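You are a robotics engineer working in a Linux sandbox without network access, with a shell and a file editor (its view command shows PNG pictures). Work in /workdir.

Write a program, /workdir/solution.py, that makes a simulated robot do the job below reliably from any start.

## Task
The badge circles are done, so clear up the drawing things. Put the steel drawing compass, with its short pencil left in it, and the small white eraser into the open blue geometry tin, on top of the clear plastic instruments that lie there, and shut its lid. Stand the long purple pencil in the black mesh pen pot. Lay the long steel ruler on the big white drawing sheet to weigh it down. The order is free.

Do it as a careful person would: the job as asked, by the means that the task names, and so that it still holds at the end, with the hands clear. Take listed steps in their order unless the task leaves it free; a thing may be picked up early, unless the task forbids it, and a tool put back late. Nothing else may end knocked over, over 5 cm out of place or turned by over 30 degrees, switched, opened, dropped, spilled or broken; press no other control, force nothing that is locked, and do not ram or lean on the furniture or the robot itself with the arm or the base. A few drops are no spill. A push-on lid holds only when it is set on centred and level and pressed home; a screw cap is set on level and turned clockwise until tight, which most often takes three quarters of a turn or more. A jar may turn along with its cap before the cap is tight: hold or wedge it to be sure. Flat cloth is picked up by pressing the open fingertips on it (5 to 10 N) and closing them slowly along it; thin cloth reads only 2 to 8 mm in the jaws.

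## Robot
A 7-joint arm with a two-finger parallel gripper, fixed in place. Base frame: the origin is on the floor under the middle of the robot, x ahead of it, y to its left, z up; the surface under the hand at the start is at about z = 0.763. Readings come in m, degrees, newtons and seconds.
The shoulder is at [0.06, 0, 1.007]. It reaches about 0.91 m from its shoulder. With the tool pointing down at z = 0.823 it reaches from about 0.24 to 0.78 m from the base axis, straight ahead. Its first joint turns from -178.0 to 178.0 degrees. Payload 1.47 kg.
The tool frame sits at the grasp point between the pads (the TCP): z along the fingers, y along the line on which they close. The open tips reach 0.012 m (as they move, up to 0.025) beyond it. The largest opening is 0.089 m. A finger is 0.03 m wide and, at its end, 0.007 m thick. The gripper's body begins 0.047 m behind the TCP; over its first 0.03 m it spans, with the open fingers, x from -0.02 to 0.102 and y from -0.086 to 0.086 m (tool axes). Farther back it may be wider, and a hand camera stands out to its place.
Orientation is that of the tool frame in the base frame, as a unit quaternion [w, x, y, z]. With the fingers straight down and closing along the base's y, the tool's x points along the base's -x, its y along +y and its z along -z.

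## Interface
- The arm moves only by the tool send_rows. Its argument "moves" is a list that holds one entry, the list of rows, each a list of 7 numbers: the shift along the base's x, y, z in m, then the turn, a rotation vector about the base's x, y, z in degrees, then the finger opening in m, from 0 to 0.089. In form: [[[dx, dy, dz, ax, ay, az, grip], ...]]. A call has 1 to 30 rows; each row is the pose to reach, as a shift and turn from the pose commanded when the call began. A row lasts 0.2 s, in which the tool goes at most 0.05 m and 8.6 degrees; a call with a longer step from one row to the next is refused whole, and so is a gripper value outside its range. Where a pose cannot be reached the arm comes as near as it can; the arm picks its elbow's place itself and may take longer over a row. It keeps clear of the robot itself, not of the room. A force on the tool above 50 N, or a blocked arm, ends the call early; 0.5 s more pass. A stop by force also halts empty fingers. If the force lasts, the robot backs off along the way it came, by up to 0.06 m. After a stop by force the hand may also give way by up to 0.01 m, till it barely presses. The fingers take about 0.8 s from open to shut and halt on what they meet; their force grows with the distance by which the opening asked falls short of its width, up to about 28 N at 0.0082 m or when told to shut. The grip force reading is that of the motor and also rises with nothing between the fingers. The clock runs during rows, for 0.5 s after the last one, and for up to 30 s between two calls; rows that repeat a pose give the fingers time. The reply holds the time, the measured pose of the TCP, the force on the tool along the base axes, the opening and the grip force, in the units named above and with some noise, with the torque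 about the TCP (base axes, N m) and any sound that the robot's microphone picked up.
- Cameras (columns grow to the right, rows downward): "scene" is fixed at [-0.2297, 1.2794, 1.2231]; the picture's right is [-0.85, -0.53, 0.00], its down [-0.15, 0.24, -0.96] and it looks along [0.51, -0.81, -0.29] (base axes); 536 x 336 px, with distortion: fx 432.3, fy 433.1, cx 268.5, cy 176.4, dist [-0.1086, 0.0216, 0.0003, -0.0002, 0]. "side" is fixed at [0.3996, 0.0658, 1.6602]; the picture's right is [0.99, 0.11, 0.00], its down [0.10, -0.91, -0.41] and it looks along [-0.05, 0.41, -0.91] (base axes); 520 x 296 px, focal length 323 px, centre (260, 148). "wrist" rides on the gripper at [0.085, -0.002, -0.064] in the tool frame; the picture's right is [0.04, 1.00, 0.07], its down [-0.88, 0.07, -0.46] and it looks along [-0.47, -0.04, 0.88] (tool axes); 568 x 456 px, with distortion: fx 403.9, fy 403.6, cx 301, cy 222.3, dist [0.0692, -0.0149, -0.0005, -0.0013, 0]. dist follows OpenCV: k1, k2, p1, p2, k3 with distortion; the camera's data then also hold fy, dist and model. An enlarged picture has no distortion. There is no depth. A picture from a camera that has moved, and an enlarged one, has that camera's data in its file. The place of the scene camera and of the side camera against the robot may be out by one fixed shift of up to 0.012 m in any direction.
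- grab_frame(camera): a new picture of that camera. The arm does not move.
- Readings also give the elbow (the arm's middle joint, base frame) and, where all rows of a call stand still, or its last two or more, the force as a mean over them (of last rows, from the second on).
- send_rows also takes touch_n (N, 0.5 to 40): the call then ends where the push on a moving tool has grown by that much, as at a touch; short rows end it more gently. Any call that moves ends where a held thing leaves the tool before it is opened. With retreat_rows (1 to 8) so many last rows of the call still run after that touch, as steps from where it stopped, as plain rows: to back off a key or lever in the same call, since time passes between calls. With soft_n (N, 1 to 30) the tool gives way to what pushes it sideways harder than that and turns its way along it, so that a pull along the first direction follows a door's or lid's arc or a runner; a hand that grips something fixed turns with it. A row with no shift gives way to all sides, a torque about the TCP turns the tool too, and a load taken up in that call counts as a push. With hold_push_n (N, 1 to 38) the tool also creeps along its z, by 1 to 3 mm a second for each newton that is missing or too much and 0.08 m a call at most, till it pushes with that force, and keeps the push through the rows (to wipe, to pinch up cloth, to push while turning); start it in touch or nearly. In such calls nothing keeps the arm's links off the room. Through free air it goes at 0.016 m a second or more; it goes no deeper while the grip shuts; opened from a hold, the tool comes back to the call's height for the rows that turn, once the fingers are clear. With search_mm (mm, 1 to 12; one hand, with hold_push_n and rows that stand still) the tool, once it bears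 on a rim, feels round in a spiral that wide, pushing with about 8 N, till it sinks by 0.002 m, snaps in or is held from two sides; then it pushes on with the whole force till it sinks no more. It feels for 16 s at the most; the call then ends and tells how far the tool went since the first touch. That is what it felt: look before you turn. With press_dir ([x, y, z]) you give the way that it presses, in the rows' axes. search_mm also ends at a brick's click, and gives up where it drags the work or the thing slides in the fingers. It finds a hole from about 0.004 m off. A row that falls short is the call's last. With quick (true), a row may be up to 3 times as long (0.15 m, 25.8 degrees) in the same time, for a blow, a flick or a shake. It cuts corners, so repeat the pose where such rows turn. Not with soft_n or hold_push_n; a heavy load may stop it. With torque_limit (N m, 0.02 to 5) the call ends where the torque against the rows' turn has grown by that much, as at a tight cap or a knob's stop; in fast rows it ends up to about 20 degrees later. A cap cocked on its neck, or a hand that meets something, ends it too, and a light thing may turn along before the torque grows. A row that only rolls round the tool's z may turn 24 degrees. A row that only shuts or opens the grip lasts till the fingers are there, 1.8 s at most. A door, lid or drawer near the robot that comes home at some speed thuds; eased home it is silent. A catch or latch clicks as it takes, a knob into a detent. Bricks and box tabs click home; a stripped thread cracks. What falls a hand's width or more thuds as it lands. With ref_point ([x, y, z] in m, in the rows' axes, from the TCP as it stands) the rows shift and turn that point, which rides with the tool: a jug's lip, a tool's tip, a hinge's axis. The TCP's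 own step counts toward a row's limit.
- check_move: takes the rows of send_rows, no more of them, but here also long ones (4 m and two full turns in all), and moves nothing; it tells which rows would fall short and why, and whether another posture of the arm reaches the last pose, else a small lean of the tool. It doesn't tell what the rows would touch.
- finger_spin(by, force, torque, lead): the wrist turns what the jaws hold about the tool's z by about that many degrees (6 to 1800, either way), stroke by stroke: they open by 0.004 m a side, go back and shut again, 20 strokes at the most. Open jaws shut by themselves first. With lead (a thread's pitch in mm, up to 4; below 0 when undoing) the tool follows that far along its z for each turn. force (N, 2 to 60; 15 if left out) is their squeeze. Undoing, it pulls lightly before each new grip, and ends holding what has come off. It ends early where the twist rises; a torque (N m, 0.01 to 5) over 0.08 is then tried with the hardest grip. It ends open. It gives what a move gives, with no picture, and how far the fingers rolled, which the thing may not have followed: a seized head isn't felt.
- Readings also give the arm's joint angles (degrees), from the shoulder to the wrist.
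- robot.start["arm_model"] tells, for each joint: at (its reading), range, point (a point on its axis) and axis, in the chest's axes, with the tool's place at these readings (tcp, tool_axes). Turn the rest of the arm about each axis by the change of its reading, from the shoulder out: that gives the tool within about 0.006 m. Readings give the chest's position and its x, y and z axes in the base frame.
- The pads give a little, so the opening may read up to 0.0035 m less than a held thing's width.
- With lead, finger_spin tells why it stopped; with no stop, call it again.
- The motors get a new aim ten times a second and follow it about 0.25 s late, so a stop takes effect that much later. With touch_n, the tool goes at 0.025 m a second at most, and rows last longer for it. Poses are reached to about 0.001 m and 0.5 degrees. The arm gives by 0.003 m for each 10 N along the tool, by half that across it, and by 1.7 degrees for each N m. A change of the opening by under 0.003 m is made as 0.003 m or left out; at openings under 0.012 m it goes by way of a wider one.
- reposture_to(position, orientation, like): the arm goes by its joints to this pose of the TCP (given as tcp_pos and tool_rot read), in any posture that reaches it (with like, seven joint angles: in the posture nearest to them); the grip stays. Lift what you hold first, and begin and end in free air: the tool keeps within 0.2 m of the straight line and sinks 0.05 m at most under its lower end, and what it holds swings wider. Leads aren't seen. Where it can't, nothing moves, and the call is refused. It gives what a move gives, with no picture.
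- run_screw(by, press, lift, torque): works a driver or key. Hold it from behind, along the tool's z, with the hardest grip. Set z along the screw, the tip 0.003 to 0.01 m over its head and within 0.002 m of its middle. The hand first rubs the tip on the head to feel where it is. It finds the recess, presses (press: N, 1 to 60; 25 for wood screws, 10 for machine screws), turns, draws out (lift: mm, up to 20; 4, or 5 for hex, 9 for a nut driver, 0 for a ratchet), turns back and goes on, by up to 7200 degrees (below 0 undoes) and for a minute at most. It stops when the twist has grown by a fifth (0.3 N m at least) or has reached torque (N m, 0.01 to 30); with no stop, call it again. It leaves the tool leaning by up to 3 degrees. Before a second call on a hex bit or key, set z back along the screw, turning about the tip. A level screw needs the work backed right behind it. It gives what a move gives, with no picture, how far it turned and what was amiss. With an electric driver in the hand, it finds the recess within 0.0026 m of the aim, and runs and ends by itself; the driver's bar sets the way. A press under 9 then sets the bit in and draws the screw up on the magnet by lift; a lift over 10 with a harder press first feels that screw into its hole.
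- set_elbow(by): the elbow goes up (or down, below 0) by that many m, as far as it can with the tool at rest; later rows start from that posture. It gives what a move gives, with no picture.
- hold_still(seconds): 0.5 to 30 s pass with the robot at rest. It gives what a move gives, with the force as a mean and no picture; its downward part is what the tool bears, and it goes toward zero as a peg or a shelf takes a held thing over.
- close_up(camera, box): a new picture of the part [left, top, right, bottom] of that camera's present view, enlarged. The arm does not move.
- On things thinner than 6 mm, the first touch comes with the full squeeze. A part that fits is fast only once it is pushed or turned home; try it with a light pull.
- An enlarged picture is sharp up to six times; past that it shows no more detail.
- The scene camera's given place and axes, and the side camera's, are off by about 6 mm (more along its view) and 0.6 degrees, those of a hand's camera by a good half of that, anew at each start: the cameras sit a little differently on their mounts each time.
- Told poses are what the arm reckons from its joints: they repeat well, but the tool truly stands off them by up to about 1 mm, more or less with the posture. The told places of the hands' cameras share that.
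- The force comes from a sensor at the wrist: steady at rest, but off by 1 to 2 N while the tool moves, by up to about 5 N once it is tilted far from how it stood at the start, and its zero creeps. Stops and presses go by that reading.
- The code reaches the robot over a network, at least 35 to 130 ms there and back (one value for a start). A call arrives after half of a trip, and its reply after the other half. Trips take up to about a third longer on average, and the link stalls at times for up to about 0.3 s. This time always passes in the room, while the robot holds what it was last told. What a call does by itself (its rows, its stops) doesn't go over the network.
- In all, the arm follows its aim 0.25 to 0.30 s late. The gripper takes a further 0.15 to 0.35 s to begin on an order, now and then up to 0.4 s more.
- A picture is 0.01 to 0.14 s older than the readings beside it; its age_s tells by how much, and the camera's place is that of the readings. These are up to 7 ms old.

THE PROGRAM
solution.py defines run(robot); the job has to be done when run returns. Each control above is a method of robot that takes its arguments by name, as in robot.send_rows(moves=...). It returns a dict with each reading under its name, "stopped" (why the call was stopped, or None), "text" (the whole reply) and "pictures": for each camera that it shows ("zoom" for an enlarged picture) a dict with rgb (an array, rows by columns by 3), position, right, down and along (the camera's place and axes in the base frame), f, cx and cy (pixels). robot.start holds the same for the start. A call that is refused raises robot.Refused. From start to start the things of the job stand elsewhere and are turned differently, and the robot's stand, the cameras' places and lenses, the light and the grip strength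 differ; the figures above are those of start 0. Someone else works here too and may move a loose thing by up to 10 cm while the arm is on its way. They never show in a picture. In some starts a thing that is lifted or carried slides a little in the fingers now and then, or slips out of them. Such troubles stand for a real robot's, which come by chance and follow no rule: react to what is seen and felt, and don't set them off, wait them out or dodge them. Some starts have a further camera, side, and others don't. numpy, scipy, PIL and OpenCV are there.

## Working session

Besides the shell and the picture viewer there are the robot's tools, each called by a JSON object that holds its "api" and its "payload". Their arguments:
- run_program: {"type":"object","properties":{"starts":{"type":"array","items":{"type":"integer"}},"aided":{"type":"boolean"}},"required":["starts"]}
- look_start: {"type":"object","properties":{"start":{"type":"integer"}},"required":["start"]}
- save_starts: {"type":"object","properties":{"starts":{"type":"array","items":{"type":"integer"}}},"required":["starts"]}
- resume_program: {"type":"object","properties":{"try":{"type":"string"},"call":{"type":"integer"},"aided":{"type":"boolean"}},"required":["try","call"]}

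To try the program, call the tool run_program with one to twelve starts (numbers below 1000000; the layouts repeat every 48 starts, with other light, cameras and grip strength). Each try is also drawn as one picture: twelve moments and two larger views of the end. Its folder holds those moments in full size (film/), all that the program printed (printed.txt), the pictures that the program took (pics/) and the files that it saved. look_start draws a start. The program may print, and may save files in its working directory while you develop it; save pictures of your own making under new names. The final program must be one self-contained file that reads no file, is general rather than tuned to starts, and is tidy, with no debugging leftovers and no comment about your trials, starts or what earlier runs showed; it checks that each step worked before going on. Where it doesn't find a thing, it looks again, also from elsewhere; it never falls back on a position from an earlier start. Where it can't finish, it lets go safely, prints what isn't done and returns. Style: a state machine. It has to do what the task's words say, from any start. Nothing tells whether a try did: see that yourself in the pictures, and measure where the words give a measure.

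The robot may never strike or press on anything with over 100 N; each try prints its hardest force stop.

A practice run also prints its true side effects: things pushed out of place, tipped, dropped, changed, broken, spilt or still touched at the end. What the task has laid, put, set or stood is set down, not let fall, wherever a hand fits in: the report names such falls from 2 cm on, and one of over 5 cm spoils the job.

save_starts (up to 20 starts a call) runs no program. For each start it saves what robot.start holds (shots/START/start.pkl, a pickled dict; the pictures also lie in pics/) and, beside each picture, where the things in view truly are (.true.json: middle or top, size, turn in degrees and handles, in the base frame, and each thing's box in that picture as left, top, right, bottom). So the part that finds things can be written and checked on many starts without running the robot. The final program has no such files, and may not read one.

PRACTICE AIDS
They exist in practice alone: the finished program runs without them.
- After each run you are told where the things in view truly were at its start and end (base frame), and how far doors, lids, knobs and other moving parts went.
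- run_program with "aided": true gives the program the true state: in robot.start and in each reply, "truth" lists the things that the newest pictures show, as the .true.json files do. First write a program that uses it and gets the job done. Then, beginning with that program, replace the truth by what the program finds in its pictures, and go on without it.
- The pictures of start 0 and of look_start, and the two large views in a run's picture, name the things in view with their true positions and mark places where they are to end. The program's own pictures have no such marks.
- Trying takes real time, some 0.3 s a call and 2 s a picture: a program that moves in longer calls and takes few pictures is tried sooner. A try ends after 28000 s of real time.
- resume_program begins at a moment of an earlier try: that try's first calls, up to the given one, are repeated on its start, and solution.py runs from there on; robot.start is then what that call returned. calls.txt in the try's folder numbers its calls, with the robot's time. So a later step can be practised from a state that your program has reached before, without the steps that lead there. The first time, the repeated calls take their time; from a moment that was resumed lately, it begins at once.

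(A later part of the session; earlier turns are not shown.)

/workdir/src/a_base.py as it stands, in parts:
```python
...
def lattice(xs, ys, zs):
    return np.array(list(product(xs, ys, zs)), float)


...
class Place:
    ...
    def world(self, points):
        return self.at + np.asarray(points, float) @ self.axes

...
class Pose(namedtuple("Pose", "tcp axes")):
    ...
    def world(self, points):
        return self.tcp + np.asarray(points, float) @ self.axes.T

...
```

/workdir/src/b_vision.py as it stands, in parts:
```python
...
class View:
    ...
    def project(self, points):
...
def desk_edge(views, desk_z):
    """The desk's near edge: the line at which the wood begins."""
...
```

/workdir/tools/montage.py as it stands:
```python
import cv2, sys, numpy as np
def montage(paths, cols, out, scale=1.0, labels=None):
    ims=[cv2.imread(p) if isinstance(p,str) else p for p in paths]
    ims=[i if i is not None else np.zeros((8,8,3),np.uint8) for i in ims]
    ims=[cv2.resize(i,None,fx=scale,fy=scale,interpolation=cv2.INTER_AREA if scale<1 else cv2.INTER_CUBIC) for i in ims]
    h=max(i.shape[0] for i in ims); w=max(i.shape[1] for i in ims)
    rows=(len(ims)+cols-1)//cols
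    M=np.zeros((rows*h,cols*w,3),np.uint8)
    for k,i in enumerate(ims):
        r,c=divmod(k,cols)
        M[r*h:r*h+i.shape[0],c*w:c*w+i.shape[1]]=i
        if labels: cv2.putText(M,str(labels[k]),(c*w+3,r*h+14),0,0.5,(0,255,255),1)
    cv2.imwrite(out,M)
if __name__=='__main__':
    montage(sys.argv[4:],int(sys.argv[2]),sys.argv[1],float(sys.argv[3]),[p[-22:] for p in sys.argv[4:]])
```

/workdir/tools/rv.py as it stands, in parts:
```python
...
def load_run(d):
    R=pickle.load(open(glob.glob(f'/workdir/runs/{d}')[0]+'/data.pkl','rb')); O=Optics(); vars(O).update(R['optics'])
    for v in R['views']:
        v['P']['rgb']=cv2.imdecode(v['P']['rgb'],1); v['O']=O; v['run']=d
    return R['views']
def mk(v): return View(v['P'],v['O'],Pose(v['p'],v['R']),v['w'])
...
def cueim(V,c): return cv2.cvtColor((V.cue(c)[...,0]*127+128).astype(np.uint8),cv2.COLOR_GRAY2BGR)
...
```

{"api": "run_program", "payload": {"starts": [210,211,214,215,216,217,218,219,220,221,222,223], "aided": true}}

```text
start 210: the program ran to its end; ended at 444 s after 237 calls; force stops 0; side effects: none; picture: runs/043_start210/film.png
truly, at the start (base frame, m): drawing compass middle [0.628, 0.428, 0.766], turned -64.0 degrees; geometry tin inside top [0.582, 0.252, 0.762], turned 93.0 degrees; eraser middle [0.809, 0.265, 0.766], turned -22.0 degrees; geometry tin lid middle [0.527, 0.249, 0.83], turned to 100.0 degrees (shut 0.0, open 115.0); long pencil middle [0.464, 0.375, 0.764], turned 41.0 degrees; pen pot top [0.283, 0.523, 0.764], turned 130.0 degrees; steel ruler middle [0.433, 0.173, 0.761], turned 122.0 degrees; drawing sheet middle [0.487, 0.641, 0.761], its own corners [[0.312, 0.692, 0.761], [0.496, 0.459, 0.761], [0.661, 0.589, 0.761], [0.477, 0.822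, 0.761]], 100% lying open; pen pot middle [0.283, 0.523, 0.809], turned 130.0 degrees; left table drawer middle [0.352, 0.518, 0.666], slid to 0.0 (shut 0.0, open 0.3)
truly, at the end (base frame, m): drawing compass middle [0.593, 0.236, 0.769], turned 20.0 degrees; geometry tin inside top [0.583, 0.253, 0.762], turned 93.0 degrees; eraser middle [0.579, 0.315, 0.769], turned 3.0 degrees; geometry tin lid middle [0.586, 0.253, 0.783], turned to -0.0 degrees (shut 0.0, open 115.0); long pencil middle [0.276, 0.534, 0.831], turned -46.0 degrees; pen pot top [0.283, 0.523, 0.764], turned 130.0 degrees; steel ruler middle [0.492, 0.651, 0.761], turned 154.0 degrees; drawing sheet middle [0.487, 0.641, 0.761], its own corners [[0.312, 0.692, 0.761], [0.497, 0.459, 0.761], [0.661, 0.59, 0.761], [0.477, 0.822, 0.761]], 100% lying open; pen pot middle [0.283, 0.523, 0.809], turned 130.0 degrees
truly, parts that move: geometry tin lid turns from 0 (shut) to 115 (open) degrees: 100 at the start, -0 to 111 on the way, -0 at the end; left table drawer slides from 0 (shut) to 300 (open) mm: 0 at the start, 0 to 0 on the way, 0 at the end; compass head turns from 0 (shut) to 48 (open) degrees: 11.8 at the start, 11.8 to 11.8 on the way, 11.8 at the end; compass needle leg turns from 6 (shut) to 90 (open) degrees: 23.6 at the start, 23.6 to 23.6 on the way, 23.6 at the end; compass clamp nut turns from 0 (shut) to 180 (open) degrees: 0 at the start, 0 to 0 on the way, 0 at the end; silver safety pin point turns from 0 (shut) to 28 (open) degrees: 0 at the start, 0 to 0 on the way, 0 at the end

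start 211: the program ran to its end; ended at 442 s after 237 calls; force stops 0; side effects: none; picture: runs/043_start211/film.png
truly, at the start (base frame, m): drawing compass middle [0.567, 0.472, 0.774], turned -46.0 degrees; geometry tin inside top [0.526, 0.259, 0.77], turned 139.0 degrees; eraser middle [0.767, 0.332, 0.775], turned 115.0 degrees; geometry tin lid middle [0.487, 0.215, 0.837], turned to 105.1 degrees (shut 0.0, open 115.0); long pencil middle [0.358, 0.42, 0.772], turned -58.0 degrees; pen pot top [0.257, 0.528, 0.773], turned 29.0 degrees; steel ruler middle [0.208, 0.43, 0.769], turned 145.0 degrees; drawing sheet middle [0.42, 0.673, 0.769], its own corners [[0.242, 0.712, 0.769], [0.443, 0.493, 0.769], [0.597, 0.635, 0.769], [0.397, 0.854, 0.769]], 100% lying open; geometry tin middle [0.526, 0.259, 0.78], turned 139.0 degrees; set square middle [0.485, 0.294, 0.771], turned 139.0 degrees; protractor middle [0.555, 0.234, 0.771], turned 141.0 degrees; compass head middle [0.527, 0.466, 0.774], turned to 11.8 degrees (shut 0.0, open 48.0); short pencil middle [0.585, 0.471, 0.774], turned 29.0 degrees; compass needle leg middle [0.558, 0.491, 0.772], turned to 23.6 degrees (shut 6.0, open 90.0); compass clamp nut middle [0.603, 0.471, 0.774], turned to 0.0 degrees (shut 0.0, open 180.0); pen pot middle [0.257, 0.528, 0.818], turned 29.0 degrees
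truly, at the end (base frame, m): drawing compass middle [0.512, 0.268, 0.777], turned -113.0 degrees; geometry tin inside top [0.526, 0.26, 0.77], turned 139.0 degrees; eraser middle [0.575, 0.219, 0.778], turned 50.0 degrees; geometry tin lid middle [0.528, 0.262, 0.791], turned to -0.0 degrees (shut 0.0, open 115.0); long pencil middle [0.238, 0.543, 0.849], turned 139.0 degrees; pen pot top [0.257, 0.528, 0.773], turned 29.0 degrees; steel ruler middle [0.421, 0.685, 0.769], turned 159.0 degrees; drawing sheet middle [0.419, 0.672, 0.769], its own corners [[0.242, 0.713, 0.774], [0.44, 0.492, 0.769], [0.596, 0.632, 0.769], [0.397, 0.853, 0.769]], 100% lying open; pen pot middle [0.257, 0.528, 0.818], turned 29.0 degrees
truly, parts that move: geometry tin lid turns from 0 (shut) to 115 (open) degrees: 105.1 at the start, -0 to 110.3 on the way, -0 at the end; compass head turns from 0 (shut) to 48 (open) degrees: 11.8 at the start, 11.8 to 11.8 on the way, 11.8 at the end; compass needle leg turns from 6 (shut) to 90 (open) degrees: 23.6 at the start, 23.6 to 23.6 on the way, 23.6 at the end; compass clamp nut turns from 0 (shut) to 180 (open) degrees: 0 at the start, 0 to 0 on the way, 0 at the end; right table drawer slides from 0 (shut) to 300 (open) mm: 0 at the start, 0 to 0 on the way, 0 at the end; stapler arm turns from 0 (shut) to 6 (open) degrees: -0 at the start, -0 to -0 on the way, -0 at the end; glue stick knob turns from 0 (shut) to 180 (open) degrees: -0 at the start, -0 to -0 on the way, -0 at the end; left table drawer slides from 0 (shut) to 300 (open) mm: 0 at the start, 0 to 0 on the way, 0 at the end

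start 214: the program ran to its end; ended at 486 s after 271 calls; force stops 0; side effects: none; picture: runs/043_start214/film.png
truly, at the start (base frame, m): drawing compass middle [0.519, 0.507, 0.768], turned -58.0 degrees; geometry tin inside top [0.55, 0.222, 0.764], turned 126.0 degrees; eraser middle [0.729, 0.37, 0.768], turned 46.0 degrees; geometry tin lid middle [0.506, 0.19, 0.831], turned to 100.0 degrees (shut 0.0, open 115.0); long pencil middle [0.337, 0.398, 0.766], turned -98.0 degrees; pen pot top [0.029, 0.539, 0.766], turned 47.0 degrees; steel ruler middle [0.268, 0.311, 0.763], turned -38.0 degrees; drawing sheet middle [0.356, 0.691, 0.762], its own corners [[0.175, 0.709, 0.762], [0.399, 0.514, 0.762], [0.537, 0.673, 0.762], [0.312, 0.867, 0.762]], 100% lying open; set square middle [0.519, 0.265, 0.765], turned 126.0 degrees; geometry tin middle [0.55, 0.222, 0.773], turned 126.0 degrees; protractor middle [0.573, 0.191, 0.765], turned 128.0 degrees
truly, at the end (base frame, m): drawing compass middle [0.539, 0.236, 0.771], turned -126.0 degrees; geometry tin inside top [0.551, 0.223, 0.764], turned 126.0 degrees; eraser middle [0.589, 0.173, 0.772], turned 36.0 degrees; geometry tin lid middle [0.554, 0.225, 0.785], turned to -0.0 degrees (shut 0.0, open 115.0); long pencil middle [0.006, 0.547, 0.843], turned 163.0 degrees; pen pot top [0.029, 0.539, 0.766], turned 47.0 degrees; steel ruler middle [0.37, 0.696, 0.763], turned -69.0 degrees; drawing sheet middle [0.355, 0.691, 0.762], its own corners [[0.174, 0.709, 0.762], [0.399, 0.514, 0.762], [0.536, 0.673, 0.762], [0.312, 0.868, 0.762]], 100% lying open; pen pot middle [0.029, 0.539, 0.811], turned 47.0 degrees
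truly, parts that move: geometry tin lid turns from 0 (shut) to 115 (open) degrees: 100 at the start, -0 to 110.4 on the way, -0 at the end; compass head turns from 0 (shut) to 48 (open) degrees: 11.8 at the start, 11.8 to 11.8 on the way, 11.8 at the end; compass needle leg turns from 6 (shut) to 90 (open) degrees: 23.6 at the start, 23.6 to 23.6 on the way, 23.6 at the end; compass clamp nut turns from 0 (shut) to 180 (open) degrees: 0 at the start, 0 to 0 on the way, 0 at the end; stapler arm turns from 0 (shut) to 6 (open) degrees: -0 at the start, -0 to -0 on the way, -0 at the end
[179 slide_ruler] ruler: the ruler is no longer where it was

start 215: the program ran to its end; ended at 409 s after 219 calls; force stops 0; side effects: none; picture: runs/043_start215/film.png
truly, at the start (base frame, m): drawing compass middle [0.656, 0.408, 0.766], turned -68.0 degrees; geometry tin inside top [0.532, 0.207, 0.762], turned 107.0 degrees; eraser middle [0.764, 0.188, 0.766], turned 71.0 degrees; geometry tin lid middle [0.473, 0.189, 0.828], turned to 108.9 degrees (shut 0.0, open 115.0); long pencil middle [0.428, 0.32, 0.764], turned -111.0 degrees; pen pot top [0.351, 0.479, 0.764], turned -37.0 degrees; steel ruler middle [0.333, 0.263, 0.761], turned -55.0 degrees; drawing sheet middle [0.527, 0.596, 0.761], its own corners [[0.353, 0.648, 0.761], [0.536, 0.414, 0.761], [0.701, 0.543, 0.761], [0.518, 0.777, 0.761]], 100% lying open; protractor middle [0.544, 0.17, 0.763], turned 109.0 degrees; geometry tin middle [0.532, 0.207, 0.771], turned 107.0 degrees; set square middle [0.516, 0.258, 0.763], turned 107.0 degrees
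truly, at the end (base frame, m): drawing compass middle [0.546, 0.194, 0.769], turned 36.0 degrees; geometry tin inside top [0.532, 0.207, 0.762], turned 107.0 degrees; eraser middle [0.514, 0.268, 0.77], turned 17.0 degrees; geometry tin lid middle [0.535, 0.208, 0.783], turned to -0.0 degrees (shut 0.0, open 115.0); long pencil middle [0.336, 0.497, 0.841], turned 129.0 degrees; pen pot top [0.351, 0.479, 0.764], turned -37.0 degrees; steel ruler middle [0.542, 0.599, 0.761], turned -78.0 degrees; drawing sheet middle [0.526, 0.595, 0.761], its own corners [[0.351, 0.648, 0.761], [0.535, 0.414, 0.761], [0.7, 0.543, 0.761], [0.517, 0.777, 0.761]], 100% lying open; pen pot middle [0.351, 0.479, 0.809], turned -37.0 degrees; set square middle [0.516, 0.259, 0.763], turned 107.0 degrees
truly, parts that move: geometry tin lid turns from 0 (shut) to 115 (open) degrees: 108.9 at the start, -0 to 108.9 on the way, -0 at the end; left table drawer slides from 0 (shut) to 300 (open) mm: 0 at the start, 0 to 0 on the way, 0 at the end; compass head turns from 0 (shut) to 48 (open) degrees: 11.8 at the start, 11.8 to 11.8 on the way, 11.8 at the end; compass needle leg turns from 6 (shut) to 90 (open) degrees: 23.6 at the start, 23.6 to 23.6 on the way, 23.6 at the end; compass clamp nut turns from 0 (shut) to 180 (open) degrees: 0 at the start, 0 to 0 on the way, 0 at the end; right table drawer slides from 0 (shut) to 300 (open) mm: 0 at the start, 0 to 0 on the way, 0 at the end

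start 216: the program ran to its end; ended at 431 s after 224 calls; force stops 0; side effects: none; picture: runs/043_start216/film.png
truly, at the start (base frame, m): drawing compass middle [0.51, 0.492, 0.771], turned -28.0 degrees; geometry tin inside top [0.468, 0.174, 0.768], turned 81.0 degrees; eraser middle [0.603, 0.293, 0.772], turned 0.0 degrees; geometry tin lid middle [0.411, 0.183, 0.835], turned to 103.2 degrees (shut 0.0, open 115.0); long pencil middle [0.343, 0.341, 0.77], turned -28.0 degrees; pen pot top [-0.014, 0.648, 0.77], turned 50.0 degrees; steel ruler middle [0.078, 0.485, 0.766], turned -35.0 degrees; drawing sheet middle [0.342, 0.687, 0.766], its own corners [[0.162, 0.714, 0.766], [0.377, 0.509, 0.766], [0.522, 0.66, 0.766], [0.307, 0.865, 0.766]], 100% lying open; protractor middle [0.462, 0.136, 0.769], turned 83.0 degrees; geometry tin middle [0.468, 0.174, 0.777], turned 81.0 degrees; set square middle [0.476, 0.226, 0.769], turned 81.0 degrees; large paper disc middle [0.747, 0.235, 0.766], its own corners [[0.707, 0.234, 0.766], [0.748, 0.196, 0.766], [0.786, 0.237, 0.766], [0.745, 0.276, 0.766]], 100% lying open
truly, at the end (base frame, m): geometry tin inside top [0.468, 0.175, 0.768], turned 81.0 degrees; eraser middle [0.48, 0.237, 0.775], turned -8.0 degrees; geometry tin lid middle [0.472, 0.175, 0.789], turned to -0.0 degrees (shut 0.0, open 115.0); long pencil middle [-0.025, 0.65, 0.837], turned -10.0 degrees; pen pot top [-0.014, 0.648, 0.77], turned 50.0 degrees; steel ruler middle [0.354, 0.69, 0.767], turned -70.0 degrees; drawing sheet middle [0.342, 0.687, 0.766], its own corners [[0.162, 0.714, 0.766], [0.376, 0.508, 0.766], [0.522, 0.66, 0.766], [0.307, 0.866, 0.766]], 100% lying open; pen pot middle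 [-0.014, 0.648, 0.815], turned 50.0 degrees
truly, parts that move: geometry tin lid turns from 0 (shut) to 115 (open) degrees: 103.2 at the start, -0 to 110.5 on the way, -0 at the end; right table drawer slides from 0 (shut) to 300 (open) mm: 0 at the start, 0 to 0 on the way, 0 at the end; compass head turns from 0 (shut) to 48 (open) degrees: 11.8 at the start, 11.8 to 11.8 on the way, 11.8 at the end; compass needle leg turns from 6 (shut) to 90 (open) degrees: 23.6 at the start, 23.6 to 23.6 on the way, 23.6 at the end; compass clamp nut turns from 0 (shut) to 180 (open) degrees: 0 at the start, 0 to 0 on the way, 0 at the end; left table drawer slides from 0 (shut) to 300 (open) mm: 0 at the start, 0 to 0 on the way, 0 at the end

start 217: the program ran to its end; ended at 488 s after 275 calls; force stops 0; side effects: none; picture: runs/043_start217/film.png
truly, at the start (base frame, m): drawing compass middle [0.591, 0.425, 0.775], turned -30.0 degrees; geometry tin inside top [0.519, 0.257, 0.771], turned 119.0 degrees; eraser middle [0.771, 0.265, 0.776], turned 97.0 degrees; geometry tin lid middle [0.476, 0.233, 0.84], turned to 93.1 degrees (shut 0.0, open 115.0); long pencil middle [0.381, 0.342, 0.773], turned 58.0 degrees; pen pot top [0.19, 0.526, 0.774], turned 91.0 degrees; steel ruler middle [0.232, 0.362, 0.77], turned 129.0 degrees; drawing sheet middle [0.445, 0.632, 0.77], its own corners [[0.268, 0.675, 0.77], [0.464, 0.451, 0.77], [0.622, 0.59, 0.77], [0.426, 0.813, 0.77]], 100% lying open; set square middle [0.494, 0.303, 0.772], turned 119.0 degrees; geometry tin middle [0.519, 0.257, 0.781], turned 119.0 degrees; protractor middle [0.538, 0.223, 0.772], turned 121.0 degrees; compass head middle [0.554, 0.409, 0.775], turned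 to 11.8 degrees (shut 0.0, open 48.0); compass needle leg middle [0.577, 0.441, 0.773], turned to 23.6 degrees (shut 6.0, open 90.0); short pencil middle [0.609, 0.429, 0.775], turned 45.0 degrees; compass clamp nut middle [0.626, 0.434, 0.775], turned to 0.0 degrees (shut 0.0, open 180.0); pen pot middle [0.19, 0.526, 0.819], turned 91.0 degrees
truly, at the end (base frame, m): drawing compass middle [0.536, 0.248, 0.778], turned 47.0 degrees; geometry tin inside top [0.52, 0.257, 0.771], turned 119.0 degrees; eraser middle [0.491, 0.314, 0.779], turned -151.0 degrees; geometry tin lid middle [0.523, 0.259, 0.792], turned to -0.0 degrees (shut 0.0, open 115.0); long pencil middle [0.178, 0.531, 0.841], turned -34.0 degrees; pen pot top [0.19, 0.526, 0.774], turned 91.0 degrees; steel ruler middle [0.457, 0.634, 0.77], turned 106.0 degrees; drawing sheet middle [0.443, 0.631, 0.77], its own corners [[0.266, 0.677, 0.77], [0.458, 0.45, 0.77], [0.619, 0.586, 0.77], [0.427, 0.813, 0.77]], 100% lying open; pen pot middle [0.19, 0.526, 0.819], turned 91.0 degrees; set square middle [0.495, 0.304, 0.772], turned 119.0 degrees
truly, parts that move: geometry tin lid turns from 0 (shut) to 115 (open) degrees: 93.1 at the start, -0 to 110.7 on the way, -0 at the end; compass head turns from 0 (shut) to 48 (open) degrees: 11.8 at the start, 11.8 to 11.8 on the way, 11.8 at the end; compass needle leg turns from 6 (shut) to 90 (open) degrees: 23.6 at the start, 23.6 to 23.6 on the way, 23.6 at the end; compass clamp nut turns from 0 (shut) to 180 (open) degrees: 0 at the start, 0 to 0 on the way, 0 at the end; glue stick knob turns from 0 (shut) to 180 (open) degrees: -0 at the start, -0 to -0 on the way, -0 at the end; left table drawer slides from 0 (shut) to 300 (open) mm: 0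 at the start, 0 to 0 on the way, 0 at the end
[185 slide_ruler] ruler: the ruler is no longer where it was

start 218: the program ran to its end; ended at 1903 s after 7233 calls; force stops 0; side effects: none; picture: runs/043_start218/film.png
truly, at the start (base frame, m): drawing compass middle [0.597, 0.419, 0.756], turned -27.0 degrees; geometry tin inside top [0.479, 0.159, 0.752], turned 143.0 degrees; eraser middle [0.745, 0.262, 0.756], turned 95.0 degrees; geometry tin lid middle [0.446, 0.115, 0.819], turned to 100.0 degrees (shut 0.0, open 115.0); long pencil middle [0.365, 0.339, 0.754], turned 11.0 degrees; pen pot top [0.128, 0.577, 0.754], turned -49.0 degrees; steel ruler middle [0.158, 0.373, 0.751], turned 139.0 degrees; drawing sheet middle [0.438, 0.617, 0.75], its own corners [[0.261, 0.656, 0.75], [0.461, 0.436, 0.75], [0.616, 0.578, 0.75], [0.416, 0.797, 0.75]], 100% lying open; pen pot middle [0.128, 0.577, 0.799], turned -49.0 degrees; paper offcut middle [0.208, 0.787, 0.75], its own corners [[0.169, 0.789, 0.75], [0.239, 0.762, 0.75], [0.248, 0.785, 0.75], [0.178, 0.812, 0.75]], 100% lying open
truly, at the end (base frame, m): drawing compass middle [0.465, 0.169, 0.759], turned -110.0 degrees; geometry tin inside top [0.48, 0.159, 0.752], turned 143.0 degrees; eraser middle [0.532, 0.124, 0.76], turned 54.0 degrees; geometry tin lid middle [0.482, 0.161, 0.773], turned to -0.0 degrees (shut 0.0, open 115.0); long pencil middle [0.117, 0.581, 0.821], turned -21.0 degrees; pen pot top [0.128, 0.577, 0.754], turned -49.0 degrees; steel ruler middle [0.158, 0.373, 0.751], turned 139.0 degrees; drawing sheet middle [0.438, 0.617, 0.75], its own corners [[0.261, 0.656, 0.75], [0.461, 0.436, 0.75], [0.616, 0.578, 0.75], [0.416, 0.797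, 0.75]], 100% lying open; pen pot middle [0.128, 0.577, 0.799], turned -49.0 degrees
truly, parts that move: geometry tin lid turns from 0 (shut) to 115 (open) degrees: 100 at the start, -0 to 109.4 on the way, -0 at the end; right table drawer slides from 0 (shut) to 300 (open) mm: 0 at the start, 0 to 0 on the way, 0 at the end; compass head turns from 0 (shut) to 48 (open) degrees: 11.8 at the start, 11.8 to 11.8 on the way, 11.8 at the end; compass needle leg turns from 6 (shut) to 90 (open) degrees: 23.6 at the start, 23.6 to 23.6 on the way, 23.6 at the end; compass clamp nut turns from 0 (shut) to 180 (open) degrees: 0 at the start, 0 to 0 on the way, 0 at the end; left table drawer slides from 0 (shut) to 300 (open) mm: 0 at the start, 0 to 0 on the way, 0 at the end; glue stick knob turns from 0 (shut) to 180 (open) degrees: -0 at the start, -0 to -0 on the way, -0 at the end; stapler arm turns from 0 (shut) to 6 (open) degrees: -0 at the start, -0 to -0 on the way, -0 at the end
[638 slide_ruler] ruler: the hand cannot lead it to the edge
[1078 slide_ruler] ruler: the hand cannot lead it to the edge
[1515 slide_ruler] ruler: the hand cannot lead it to the edge
[1956 slide_ruler] ruler: the hand cannot lead it to the edge
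[2394 slide_ruler] ruler: the hand cannot lead it to the edge
[2833 slide_ruler] ruler: the hand cannot lead it to the edge
[3271 slide_ruler] ruler: the hand cannot lead it to the edge
[3716 slide_ruler] ruler: the hand cannot lead it to the edge
[4160 slide_ruler] ruler: the hand cannot lead it to the edge
[4597 slide_ruler] ruler: the hand cannot lead it to the edge
[5035 slide_ruler] ruler: the hand cannot lead it to the edge
[5474 slide_ruler] ruler: the hand cannot lead it to the edge
[5912 slide_ruler] ruler: the hand cannot lead it to the edge
[6352 slide_ruler] ruler: the hand cannot lead it to the edge
[6790 slide_ruler] ruler: the hand cannot lead it to the edge
[7231 slide_ruler] ruler: the hand cannot lead it to the edge
[7233 withdraw] Not done: the ruler is not on the drawing sheet.

start 219: the program ran to its end; ended at 570 s after 320 calls; force stops 0; side effects: none; picture: runs/043_start219/film.png
truly, at the start (base frame, m): drawing compass middle [0.456, 0.475, 0.761], turned -45.0 degrees; geometry tin inside top [0.465, 0.194, 0.758], turned 104.0 degrees; eraser middle [0.608, 0.264, 0.762], turned -172.0 degrees; geometry tin lid middle [0.417, 0.182, 0.826], turned to 93.7 degrees (shut 0.0, open 115.0); long pencil middle [0.313, 0.366, 0.759], turned -178.0 degrees; pen pot top [0.166, 0.477, 0.76], turned -87.0 degrees; steel ruler middle [0.217, 0.28, 0.756], turned -37.0 degrees; drawing sheet middle [0.281, 0.658, 0.756], its own corners [[0.1, 0.675, 0.756], [0.326, 0.482, 0.756], [0.462, 0.642, 0.756], [0.236, 0.835, 0.756]], 100% lying open; pen pot middle [0.166, 0.477, 0.805], turned -87.0 degrees; left table drawer middle [0.173, 0.512, 0.661], slid to 0.0 (shut 0.0, open 0.3); compass head middle [0.417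, 0.469, 0.761], turned to 11.8 degrees (shut 0.0, open 48.0); compass needle leg middle [0.447, 0.494, 0.759], turned to 23.6 degrees (shut 6.0, open 90.0)
truly, at the end (base frame, m): geometry tin inside top [0.466, 0.193, 0.758], turned 104.0 degrees; eraser middle [0.452, 0.255, 0.765], turned -167.0 degrees; geometry tin lid middle [0.469, 0.194, 0.778], turned to -0.0 degrees (shut 0.0, open 115.0); long pencil middle [0.153, 0.483, 0.829], turned 150.0 degrees; pen pot top [0.166, 0.477, 0.76], turned -87.0 degrees; steel ruler middle [0.292, 0.661, 0.757], turned -68.0 degrees; drawing sheet middle [0.281, 0.659, 0.756], its own corners [[0.1, 0.674, 0.756], [0.327, 0.483, 0.756], [0.462, 0.643, 0.756], [0.236, 0.835, 0.756]], 100% lying open; pen pot middle [0.166, 0.477, 0.805], turned -87.0 degrees
truly, parts that move: geometry tin lid turns from 0 (shut) to 115 (open) degrees: 93.7 at the start, -0 to 109.8 on the way, -0 at the end; left table drawer slides from 0 (shut) to 300 (open) mm: 0 at the start, 0 to 0 on the way, 0 at the end; compass head turns from 0 (shut) to 48 (open) degrees: 11.8 at the start, 11.8 to 11.8 on the way, 11.8 at the end; compass needle leg turns from 6 (shut) to 90 (open) degrees: 23.6 at the start, 23.6 to 23.6 on the way, 23.6 at the end; compass clamp nut turns from 0 (shut) to 180 (open) degrees: 0 at the start, 0 to 0 on the way, 0 at the end
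[227 slide_ruler] ruler: the ruler is no longer where it was

start 220: the program ran to its end; ended at 478 s after 311 calls; force stops 0; side effects: none; picture: runs/043_start220/film.png
truly, at the start (base frame, m): drawing compass middle [0.449, 0.536, 0.771], turned -42.0 degrees; geometry tin inside top [0.391, 0.318, 0.767], turned 128.0 degrees; eraser middle [0.496, 0.377, 0.771], turned 165.0 degrees; geometry tin lid middle [0.351, 0.287, 0.835], turned to 95.0 degrees (shut 0.0, open 115.0); long pencil middle [0.275, 0.437, 0.769], turned 43.0 degrees; pen pot top [0.089, 0.61, 0.769], turned 61.0 degrees; steel ruler middle [0.128, 0.373, 0.766], turned -37.0 degrees; drawing sheet middle [0.267, 0.694, 0.766], its own corners [[0.086, 0.707, 0.766], [0.315, 0.519, 0.766], [0.448, 0.681, 0.766], [0.219, 0.869, 0.766]], 100% lying open; set square middle [0.358, 0.36, 0.768], turned 128.0 degrees; geometry tin middle [0.391, 0.318, 0.776], turned 128.0 degrees; compass head middle [0.41, 0.528, 0.771], turned to 11.8 degrees (shut 0.0, open 48.0); protractor middle [0.414, 0.287, 0.768], turned 130.0 degrees; compass needle leg middle [0.438, 0.555, 0.769], turned to 23.6 degrees (shut 6.0, open 90.0); short pencil middle [0.467, 0.536, 0.771], turned 34.0 degrees; compass clamp nut middle [0.485, 0.539, 0.771], turned to 0.0 degrees (shut 0.0, open 180.0); pen pot middle [0.089, 0.61, 0.814], turned 61.0 degrees
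truly, at the end (base frame, m): drawing compass middle [0.407, 0.31, 0.774], turned 56.0 degrees; geometry tin inside top [0.391, 0.319, 0.767], turned 127.0 degrees; eraser middle [0.354, 0.369, 0.774], turned -142.0 degrees; geometry tin lid middle [0.394, 0.321, 0.788], turned to -0.0 degrees (shut 0.0, open 115.0); long pencil middle [0.079, 0.617, 0.836], turned -27.0 degrees; pen pot top [0.089, 0.61, 0.769], turned 61.0 degrees; steel ruler middle [0.275, 0.698, 0.766], turned -66.0 degrees; drawing sheet middle [0.276, 0.697, 0.766], its own corners [[0.094, 0.694, 0.766], [0.34, 0.527, 0.766], [0.458, 0.7, 0.766], [0.213, 0.867, 0.766]], 100% lying open; pen pot middle [0.089, 0.61, 0.814], turned 61.0 degrees; set square middle [0.359, 0.361, 0.768], turned 127.0 degrees
truly, parts that move: geometry tin lid turns from 0 (shut) to 115 (open) degrees: 95 at the start, -0 to 110.4 on the way, -0 at the end; compass head turns from 0 (shut) to 48 (open) degrees: 11.8 at the start, 11.8 to 11.8 on the way, 11.8 at the end; compass needle leg turns from 6 (shut) to 90 (open) degrees: 23.6 at the start, 23.6 to 23.6 on the way, 23.6 at the end; compass clamp nut turns from 0 (shut) to 180 (open) degrees: 0 at the start, 0 to 0 on the way, 0 at the end
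[209 slide_ruler] ruler: the ruler is no longer where it was

start 221: the program ran to its end; ended at 406 s after 228 calls; force stops 0; side effects: none; picture: runs/043_start221/film.png
truly, at the start (base frame, m): drawing compass middle [0.528, 0.419, 0.761], turned -54.0 degrees; geometry tin inside top [0.537, 0.142, 0.758], turned 121.0 degrees; eraser middle [0.641, 0.176, 0.762], turned -103.0 degrees; geometry tin lid middle [0.48, 0.108, 0.822], turned to 113.2 degrees (shut 0.0, open 115.0); long pencil middle [0.355, 0.36, 0.759], turned 78.0 degrees; pen pot top [0.113, 0.642, 0.76], turned 56.0 degrees; steel ruler middle [0.151, 0.348, 0.756], turned 134.0 degrees; drawing sheet middle [0.391, 0.611, 0.756], its own corners [[0.215, 0.659, 0.756], [0.404, 0.43, 0.756], [0.566, 0.564, 0.756], [0.377, 0.793, 0.756]], 100% lying open; geometry tin middle [0.537, 0.142, 0.767], turned 121.0 degrees; set square middle [0.509, 0.187, 0.758], turned 121.0 degrees; protractor middle [0.557, 0.108, 0.758], turned 123.0 degrees
truly, at the end (base frame, m): drawing compass middle [0.528, 0.155, 0.764], turned -130.0 degrees; geometry tin inside top [0.537, 0.142, 0.758], turned 121.0 degrees; eraser middle [0.573, 0.089, 0.765], turned -149.0 degrees; geometry tin lid middle [0.54, 0.144, 0.778], turned to -0.0 degrees (shut 0.0, open 115.0); long pencil middle [0.103, 0.649, 0.827], turned -27.0 degrees; pen pot top [0.113, 0.642, 0.76], turned 56.0 degrees; steel ruler middle [0.404, 0.615, 0.757], turned 103.0 degrees; drawing sheet middle [0.392, 0.61, 0.756], its own corners [[0.216, 0.659, 0.756], [0.404, 0.428, 0.756], [0.567, 0.561, 0.756], [0.379, 0.791, 0.756]], 100% lying open; pen pot middle [0.113, 0.642, 0.805], turned 56.0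 degrees
truly, parts that move: geometry tin lid turns from 0 (shut) to 115 (open) degrees: 113.2 at the start, -0 to 113.3 on the way, -0 at the end; right table drawer slides from 0 (shut) to 300 (open) mm: 0 at the start, 0 to 0 on the way, 0 at the end; compass head turns from 0 (shut) to 48 (open) degrees: 11.8 at the start, 11.8 to 11.8 on the way, 11.8 at the end; compass needle leg turns from 6 (shut) to 90 (open) degrees: 23.6 at the start, 23.6 to 23.6 on the way, 23.6 at the end; compass clamp nut turns from 0 (shut) to 180 (open) degrees: 0 at the start, 0 to 0 on the way, -0 at the end; left table drawer slides from 0 (shut) to 300 (open) mm: 0 at the start, 0 to 0 on the way, 0 at the end

start 222: the program ran to its end; ended at 441 s after 223 calls; force stops 0; side effects: none; picture: runs/043_start222/film.png
truly, at the start (base frame, m): drawing compass middle [0.515, 0.512, 0.757], turned -38.0 degrees; geometry tin inside top [0.466, 0.281, 0.753], turned 147.0 degrees; eraser middle [0.608, 0.39, 0.757], turned -176.0 degrees; geometry tin lid middle [0.434, 0.231, 0.819], turned to 105.6 degrees (shut 0.0, open 115.0); long pencil middle [0.314, 0.458, 0.755], turned 177.0 degrees; pen pot top [0.025, 0.541, 0.755], turned -41.0 degrees; steel ruler middle [0.366, 0.241, 0.752], turned -29.0 degrees; drawing sheet middle [0.338, 0.693, 0.751], its own corners [[0.158, 0.719, 0.751], [0.373, 0.514, 0.751], [0.518, 0.667, 0.751], [0.302, 0.871, 0.751]], 100% lying open; set square middle [0.422, 0.31, 0.754], turned 147.0 degrees; geometry tin middle [0.466, 0.281, 0.762], turned 147.0 degrees; pen pot middle [0.025, 0.541, 0.8], turned -41.0 degrees; protractor middle [0.499, 0.26, 0.754], turned 149.0 degrees; compass head middle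 [0.477, 0.502, 0.757], turned to 11.8 degrees (shut 0.0, open 48.0)
truly, at the end (base frame, m): drawing compass middle [0.452, 0.288, 0.76], turned -105.0 degrees; geometry tin inside top [0.467, 0.282, 0.753], turned 147.0 degrees; eraser middle [0.521, 0.25, 0.761], turned -122.0 degrees; geometry tin lid middle [0.469, 0.284, 0.774], turned to -0.0 degrees (shut 0.0, open 115.0); long pencil middle [0.011, 0.544, 0.825], turned 165.0 degrees; pen pot top [0.025, 0.541, 0.755], turned -41.0 degrees; steel ruler middle [0.341, 0.703, 0.752], turned -18.0 degrees; drawing sheet middle [0.338, 0.691, 0.751], its own corners [[0.158, 0.716, 0.751], [0.375, 0.513, 0.751], [0.518, 0.667, 0.751], [0.301, 0.869, 0.751]], 100% lying open; pen pot middle [0.025, 0.541, 0.8], turned -41.0 degrees
truly, parts that move: geometry tin lid turns from 0 (shut) to 115 (open) degrees: 105.6 at the start, -0 to 110 on the way, -0 at the end; compass head turns from 0 (shut) to 48 (open) degrees: 11.8 at the start, 11.8 to 11.8 on the way, 11.8 at the end; compass needle leg turns from 6 (shut) to 90 (open) degrees: 23.6 at the start, 23.6 to 23.6 on the way, 23.6 at the end; compass clamp nut turns from 0 (shut) to 180 (open) degrees: 0 at the start, 0 to 0 on the way, 0 at the end; glue stick knob turns from 0 (shut) to 180 (open) degrees: -0 at the start, -0 to -0 on the way, -0 at the end

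start 223: the program ran to its end; ended at 482 s after 277 calls; force stops 0; side effects: none; picture: runs/043_start223/film.png
truly, at the start (base frame, m): drawing compass middle [0.524, 0.53, 0.766], turned -37.0 degrees; geometry tin inside top [0.483, 0.206, 0.763], turned 107.0 degrees; eraser middle [0.693, 0.386, 0.767], turned -94.0 degrees; geometry tin lid middle [0.437, 0.192, 0.831], turned to 92.7 degrees (shut 0.0, open 115.0); long pencil middle [0.385, 0.459, 0.764], turned 105.0 degrees; pen pot top [0.082, 0.52, 0.765], turned 127.0 degrees; steel ruler middle [0.259, 0.343, 0.761], turned -45.0 degrees; drawing sheet middle [0.353, 0.716, 0.761], its own corners [[0.173, 0.74, 0.761], [0.39, 0.538, 0.761], [0.533, 0.691, 0.761], [0.315, 0.893, 0.761]], 100% lying open; pen pot middle [0.082, 0.52, 0.81], turned 127.0 degrees
truly, at the end (base frame, m): drawing compass middle [0.498, 0.192, 0.769], turned 35.0 degrees; geometry tin inside top [0.483, 0.206, 0.763], turned 107.0 degrees; eraser middle [0.466, 0.267, 0.77], turned 18.0 degrees; geometry tin lid middle [0.486, 0.207, 0.783], turned to -0.0 degrees (shut 0.0, open 115.0); long pencil middle [0.071, 0.525, 0.832], turned -21.0 degrees; pen pot top [0.082, 0.52, 0.765], turned 127.0 degrees; steel ruler middle [0.364, 0.718, 0.762], turned -70.0 degrees; drawing sheet middle [0.352, 0.715, 0.761], its own corners [[0.172, 0.741, 0.761], [0.388, 0.537, 0.761], [0.532, 0.69, 0.761], [0.316, 0.893, 0.761]], 100% lying open; pen pot middle [0.082, 0.52, 0.81], turned 127.0 degrees
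truly, parts that move: geometry tin lid turns from 0 (shut) to 115 (open) degrees: 92.7 at the start, -0 to 110.2 on the way, -0 at the end; compass head turns from 0 (shut) to 48 (open) degrees: 11.8 at the start, 11.8 to 11.8 on the way, 11.8 at the end; compass needle leg turns from 6 (shut) to 90 (open) degrees: 23.6 at the start, 23.6 to 23.6 on the way, 23.6 at the end; compass clamp nut turns from 0 (shut) to 180 (open) degrees: 0 at the start, 0 to 0 on the way, 0 at the end; glue stick knob turns from 0 (shut) to 180 (open) degrees: -0 at the start, -0 to -0 on the way, -0 at the end
```

```bash
cd /workdir; grep 'survey z' runs/043_start218/log.txt; grep -v '   \. ' runs/043_start218/log.txt | awk '/STATE slide_ruler/{f=1} /PRINT/{if(f)exit} f' | cut -d']' -f2- | sed 's/short by.*//' | sort | uniq -c | sort -rn | head; grep -B1 -h 'PRINT ruler: the ruler is no' runs/043_*/log.txt | cut -c1-150; awk '/STATE slide_ruler/{f=1} f' runs/043_start218/log.txt | sed -n '12,30p' | cut -c1-200
```

```text
[30 72s]  survey z 0.75 0.75 [ 1.6246 -0.0409 -1.187 ] [ 0.0941 -0.2198  0.0188] [0.9145 1.021  1.0645] edge 0.3990000000000002 48.89050484295545
     16     unreachable would fall short: row 4, 5, 6 (row 4: the arm would meet the robot's body; 
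     15     unreachable would fall short: row 4 (row 4: the arm would meet the robot's body; 
      9     unreachable would fall short: row 5 (row 5: the arm would meet the robot's body; 
      8     unreachable would fall short: row 5, 6 (row 5: the arm would meet the robot's body; 
      7     unreachable would fall short: row 4, 5 (row 4: the arm would meet the robot's body; 
      5     unreachable would fall short: row 4, 5, 6 (row 4: the arm is stretched; 
      4     unreachable would fall short: row 5, 6, 7 (row 5: the arm is stretched; 
      3     unreachable would fall short: row 5, 6, 7 (row 5: the arm would meet the robot's body; 
      3     unreachable would fall short: row 4, 5, 6 (row 4: joint 7 at its end (1 is at the shoulder); 
      2     unreachable would fall short: row 6, 7, 8 (row 6: the arm is stretched; 
[179 347s]  confirm ruler at [0.2666 0.3162] yaw 143 err 55.3mm 1d score -0.01 seen 0.65 known off 59
[179 347s] PRINT ruler: the ruler is no longer where it was
--
[185 343s]  misfit 77 known off 79 tilt 25 yaw to ruler 111
[185 343s] PRINT ruler: the ruler is no longer where it was
--
[227 428s]  confirm ruler at [-0.0445  0.4605] yaw 106 err 64.1mm -2d score 0.03 seen 0.38 known off 64
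[227 428s] PRINT ruler: the ruler is no longer where it was
--
[209 334s]  confirm ruler at [0.1291 0.3768] yaw 145 err 98.6mm 2d score 0.04 seen 0.62 known off 99
[209 334s] PRINT ruler: the ruler is no longer where it was
[220 401s]    . send_rows 21  [0.148, 0.3337, 1.0784] w 0.0888 f [0.5, -0.2, 0.4]   q [58, -46, 12, 143, 14, 61, -11]  
[221 402s]    . reposture_to 0  [0.1482, 0.3337, 1.0787] w 0.0888 f [0.5, 0.3, 0.4]   q [74, -45, 1, 143, 2, 59, -1]  
[222 403s]    . send_rows 2  [0.1482, 0.3336, 1.0789] w 0.0888 f [0.5, 0.2, 0.4]   q [73, -45, 1, 143, 2, 60, -1]  
[228 403s]    unreachable would fall short: row 4 (row 4: the arm would meet the robot's body; short by 0.026 m and 0.0 degrees; another posture of the arm reaches the last pos
[230 403s]    unreachable would fall short: row 5, 6 (row 5: the arm would meet the robot's body; short by 0.035 m and 0.0 degrees; another posture of the arm reaches the last 
[233 403s]    unreachable would fall short: row 5 (row 5: the arm would meet the robot's body; short by 0.018 m and 0.0 degrees; another posture of the arm reaches the last pos
[238 403s]    unreachable would fall short: row 4 (row 4: the arm would meet the robot's body; short by 0.011 m and 7.0 degrees; another posture of the arm reaches the last pos
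[242 403s]    unreachable would fall short: row 5, 6 (row 5: the arm would meet the robot's body; short by 0.035 m and 0.0 degrees; another posture of the arm reaches the last 
[245 403s]    unreachable would fall short: row 5, 6 (row 5: joint 5 at its end (1 is at the shoulder); short by 0.048 m and 0.0 degrees; another posture of the arm reaches the
[261 403s]    unreachable would fall short: row 5, 6 (row 5: the arm would meet the robot's body; short by 0.033 m and 0.0 degrees; another posture of the arm reaches the last 
[262 403s]    unreachable would fall short: row 5, 6 (row 5: the arm would meet the robot's body; short by 0.031 m and 0.0 degrees; another posture of the arm reaches the last 
[268 403s]    unreachable would fall short: row 5, 6 (row 5: the arm would meet the robot's body; short by 0.034 m and 0.0 degrees; another posture of the arm reaches the last 
[271 403s]    unreachable would fall short: row 5, 6 (row 5: the arm would meet the robot's body; short by 0.034 m and 0.0 degrees; another posture of the arm reaches the last 
[307 403s]    unreachable would fall short: row 4 (row 4: the arm would meet the robot's body; short by 0.028 m and 18.0 degrees; another posture of the arm reaches the last po
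[314 403s]    unreachable would fall short: row 4, 5, 6 (row 4: joint 7 at its end (1 is at the shoulder); short by 0.045 m and 29.0 degrees; another posture of the arm reaches
[325 403s]    unreachable would fall short: row 4 (row 4: the arm would meet the robot's body; short by 0.017 m and 13.0 degrees; another posture of the arm reaches the last po
[336 403s]    unreachable would fall short: row 5 (row 5: the arm would meet the robot's body; short by 0.005 m and 0.0 degrees; another posture of the arm reaches the last pos
[358 403s]    unreachable would fall short: row 5 (row 5: the arm would meet the robot's body; short by 0.026 m and 0.0 degrees; another posture of the arm reaches the last pos
[359 403s]    unreachable would fall short: row 5, 6 (row 5: the arm would meet the robot's body; short by 0.03 m and 0.0 degrees; another posture of the arm reaches the last p
```

```bash
cd /workdir && cat > tools/edge2.py <<'E'
import sys; sys.path.insert(0,'/workdir/tools')
from rv import *
V=[v for v in load_run(sys.argv[1])[:8] if v['tag']=='survey']; ov=[mk(v) for v in V[-6:-2]]; O=V[0]['O']
e=desk_edge(ov,O.desk_z); print(e.at@e.along,e.yaw,e.score); ims=[]
for W in ov:
    im=np.ascontiguousarray(W.rgb[...,::-1]); P=W.project(e.world(lattice([0],np.arange(-.4,.4,.02),[0])))
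    for p in P: cv2.circle(im,tuple(int(x) for x in p),2,(0,255,0),-1)
    ims.append(im)
ims+=[cueim(W,'red') for W in ov]
montage(ims,4,'/workdir/tmp/m.png',0.65)
E
python3 tools/edge2.py 043_start218
```

```text
0.3990000000000002 48.89050484295545 0.17928669
```

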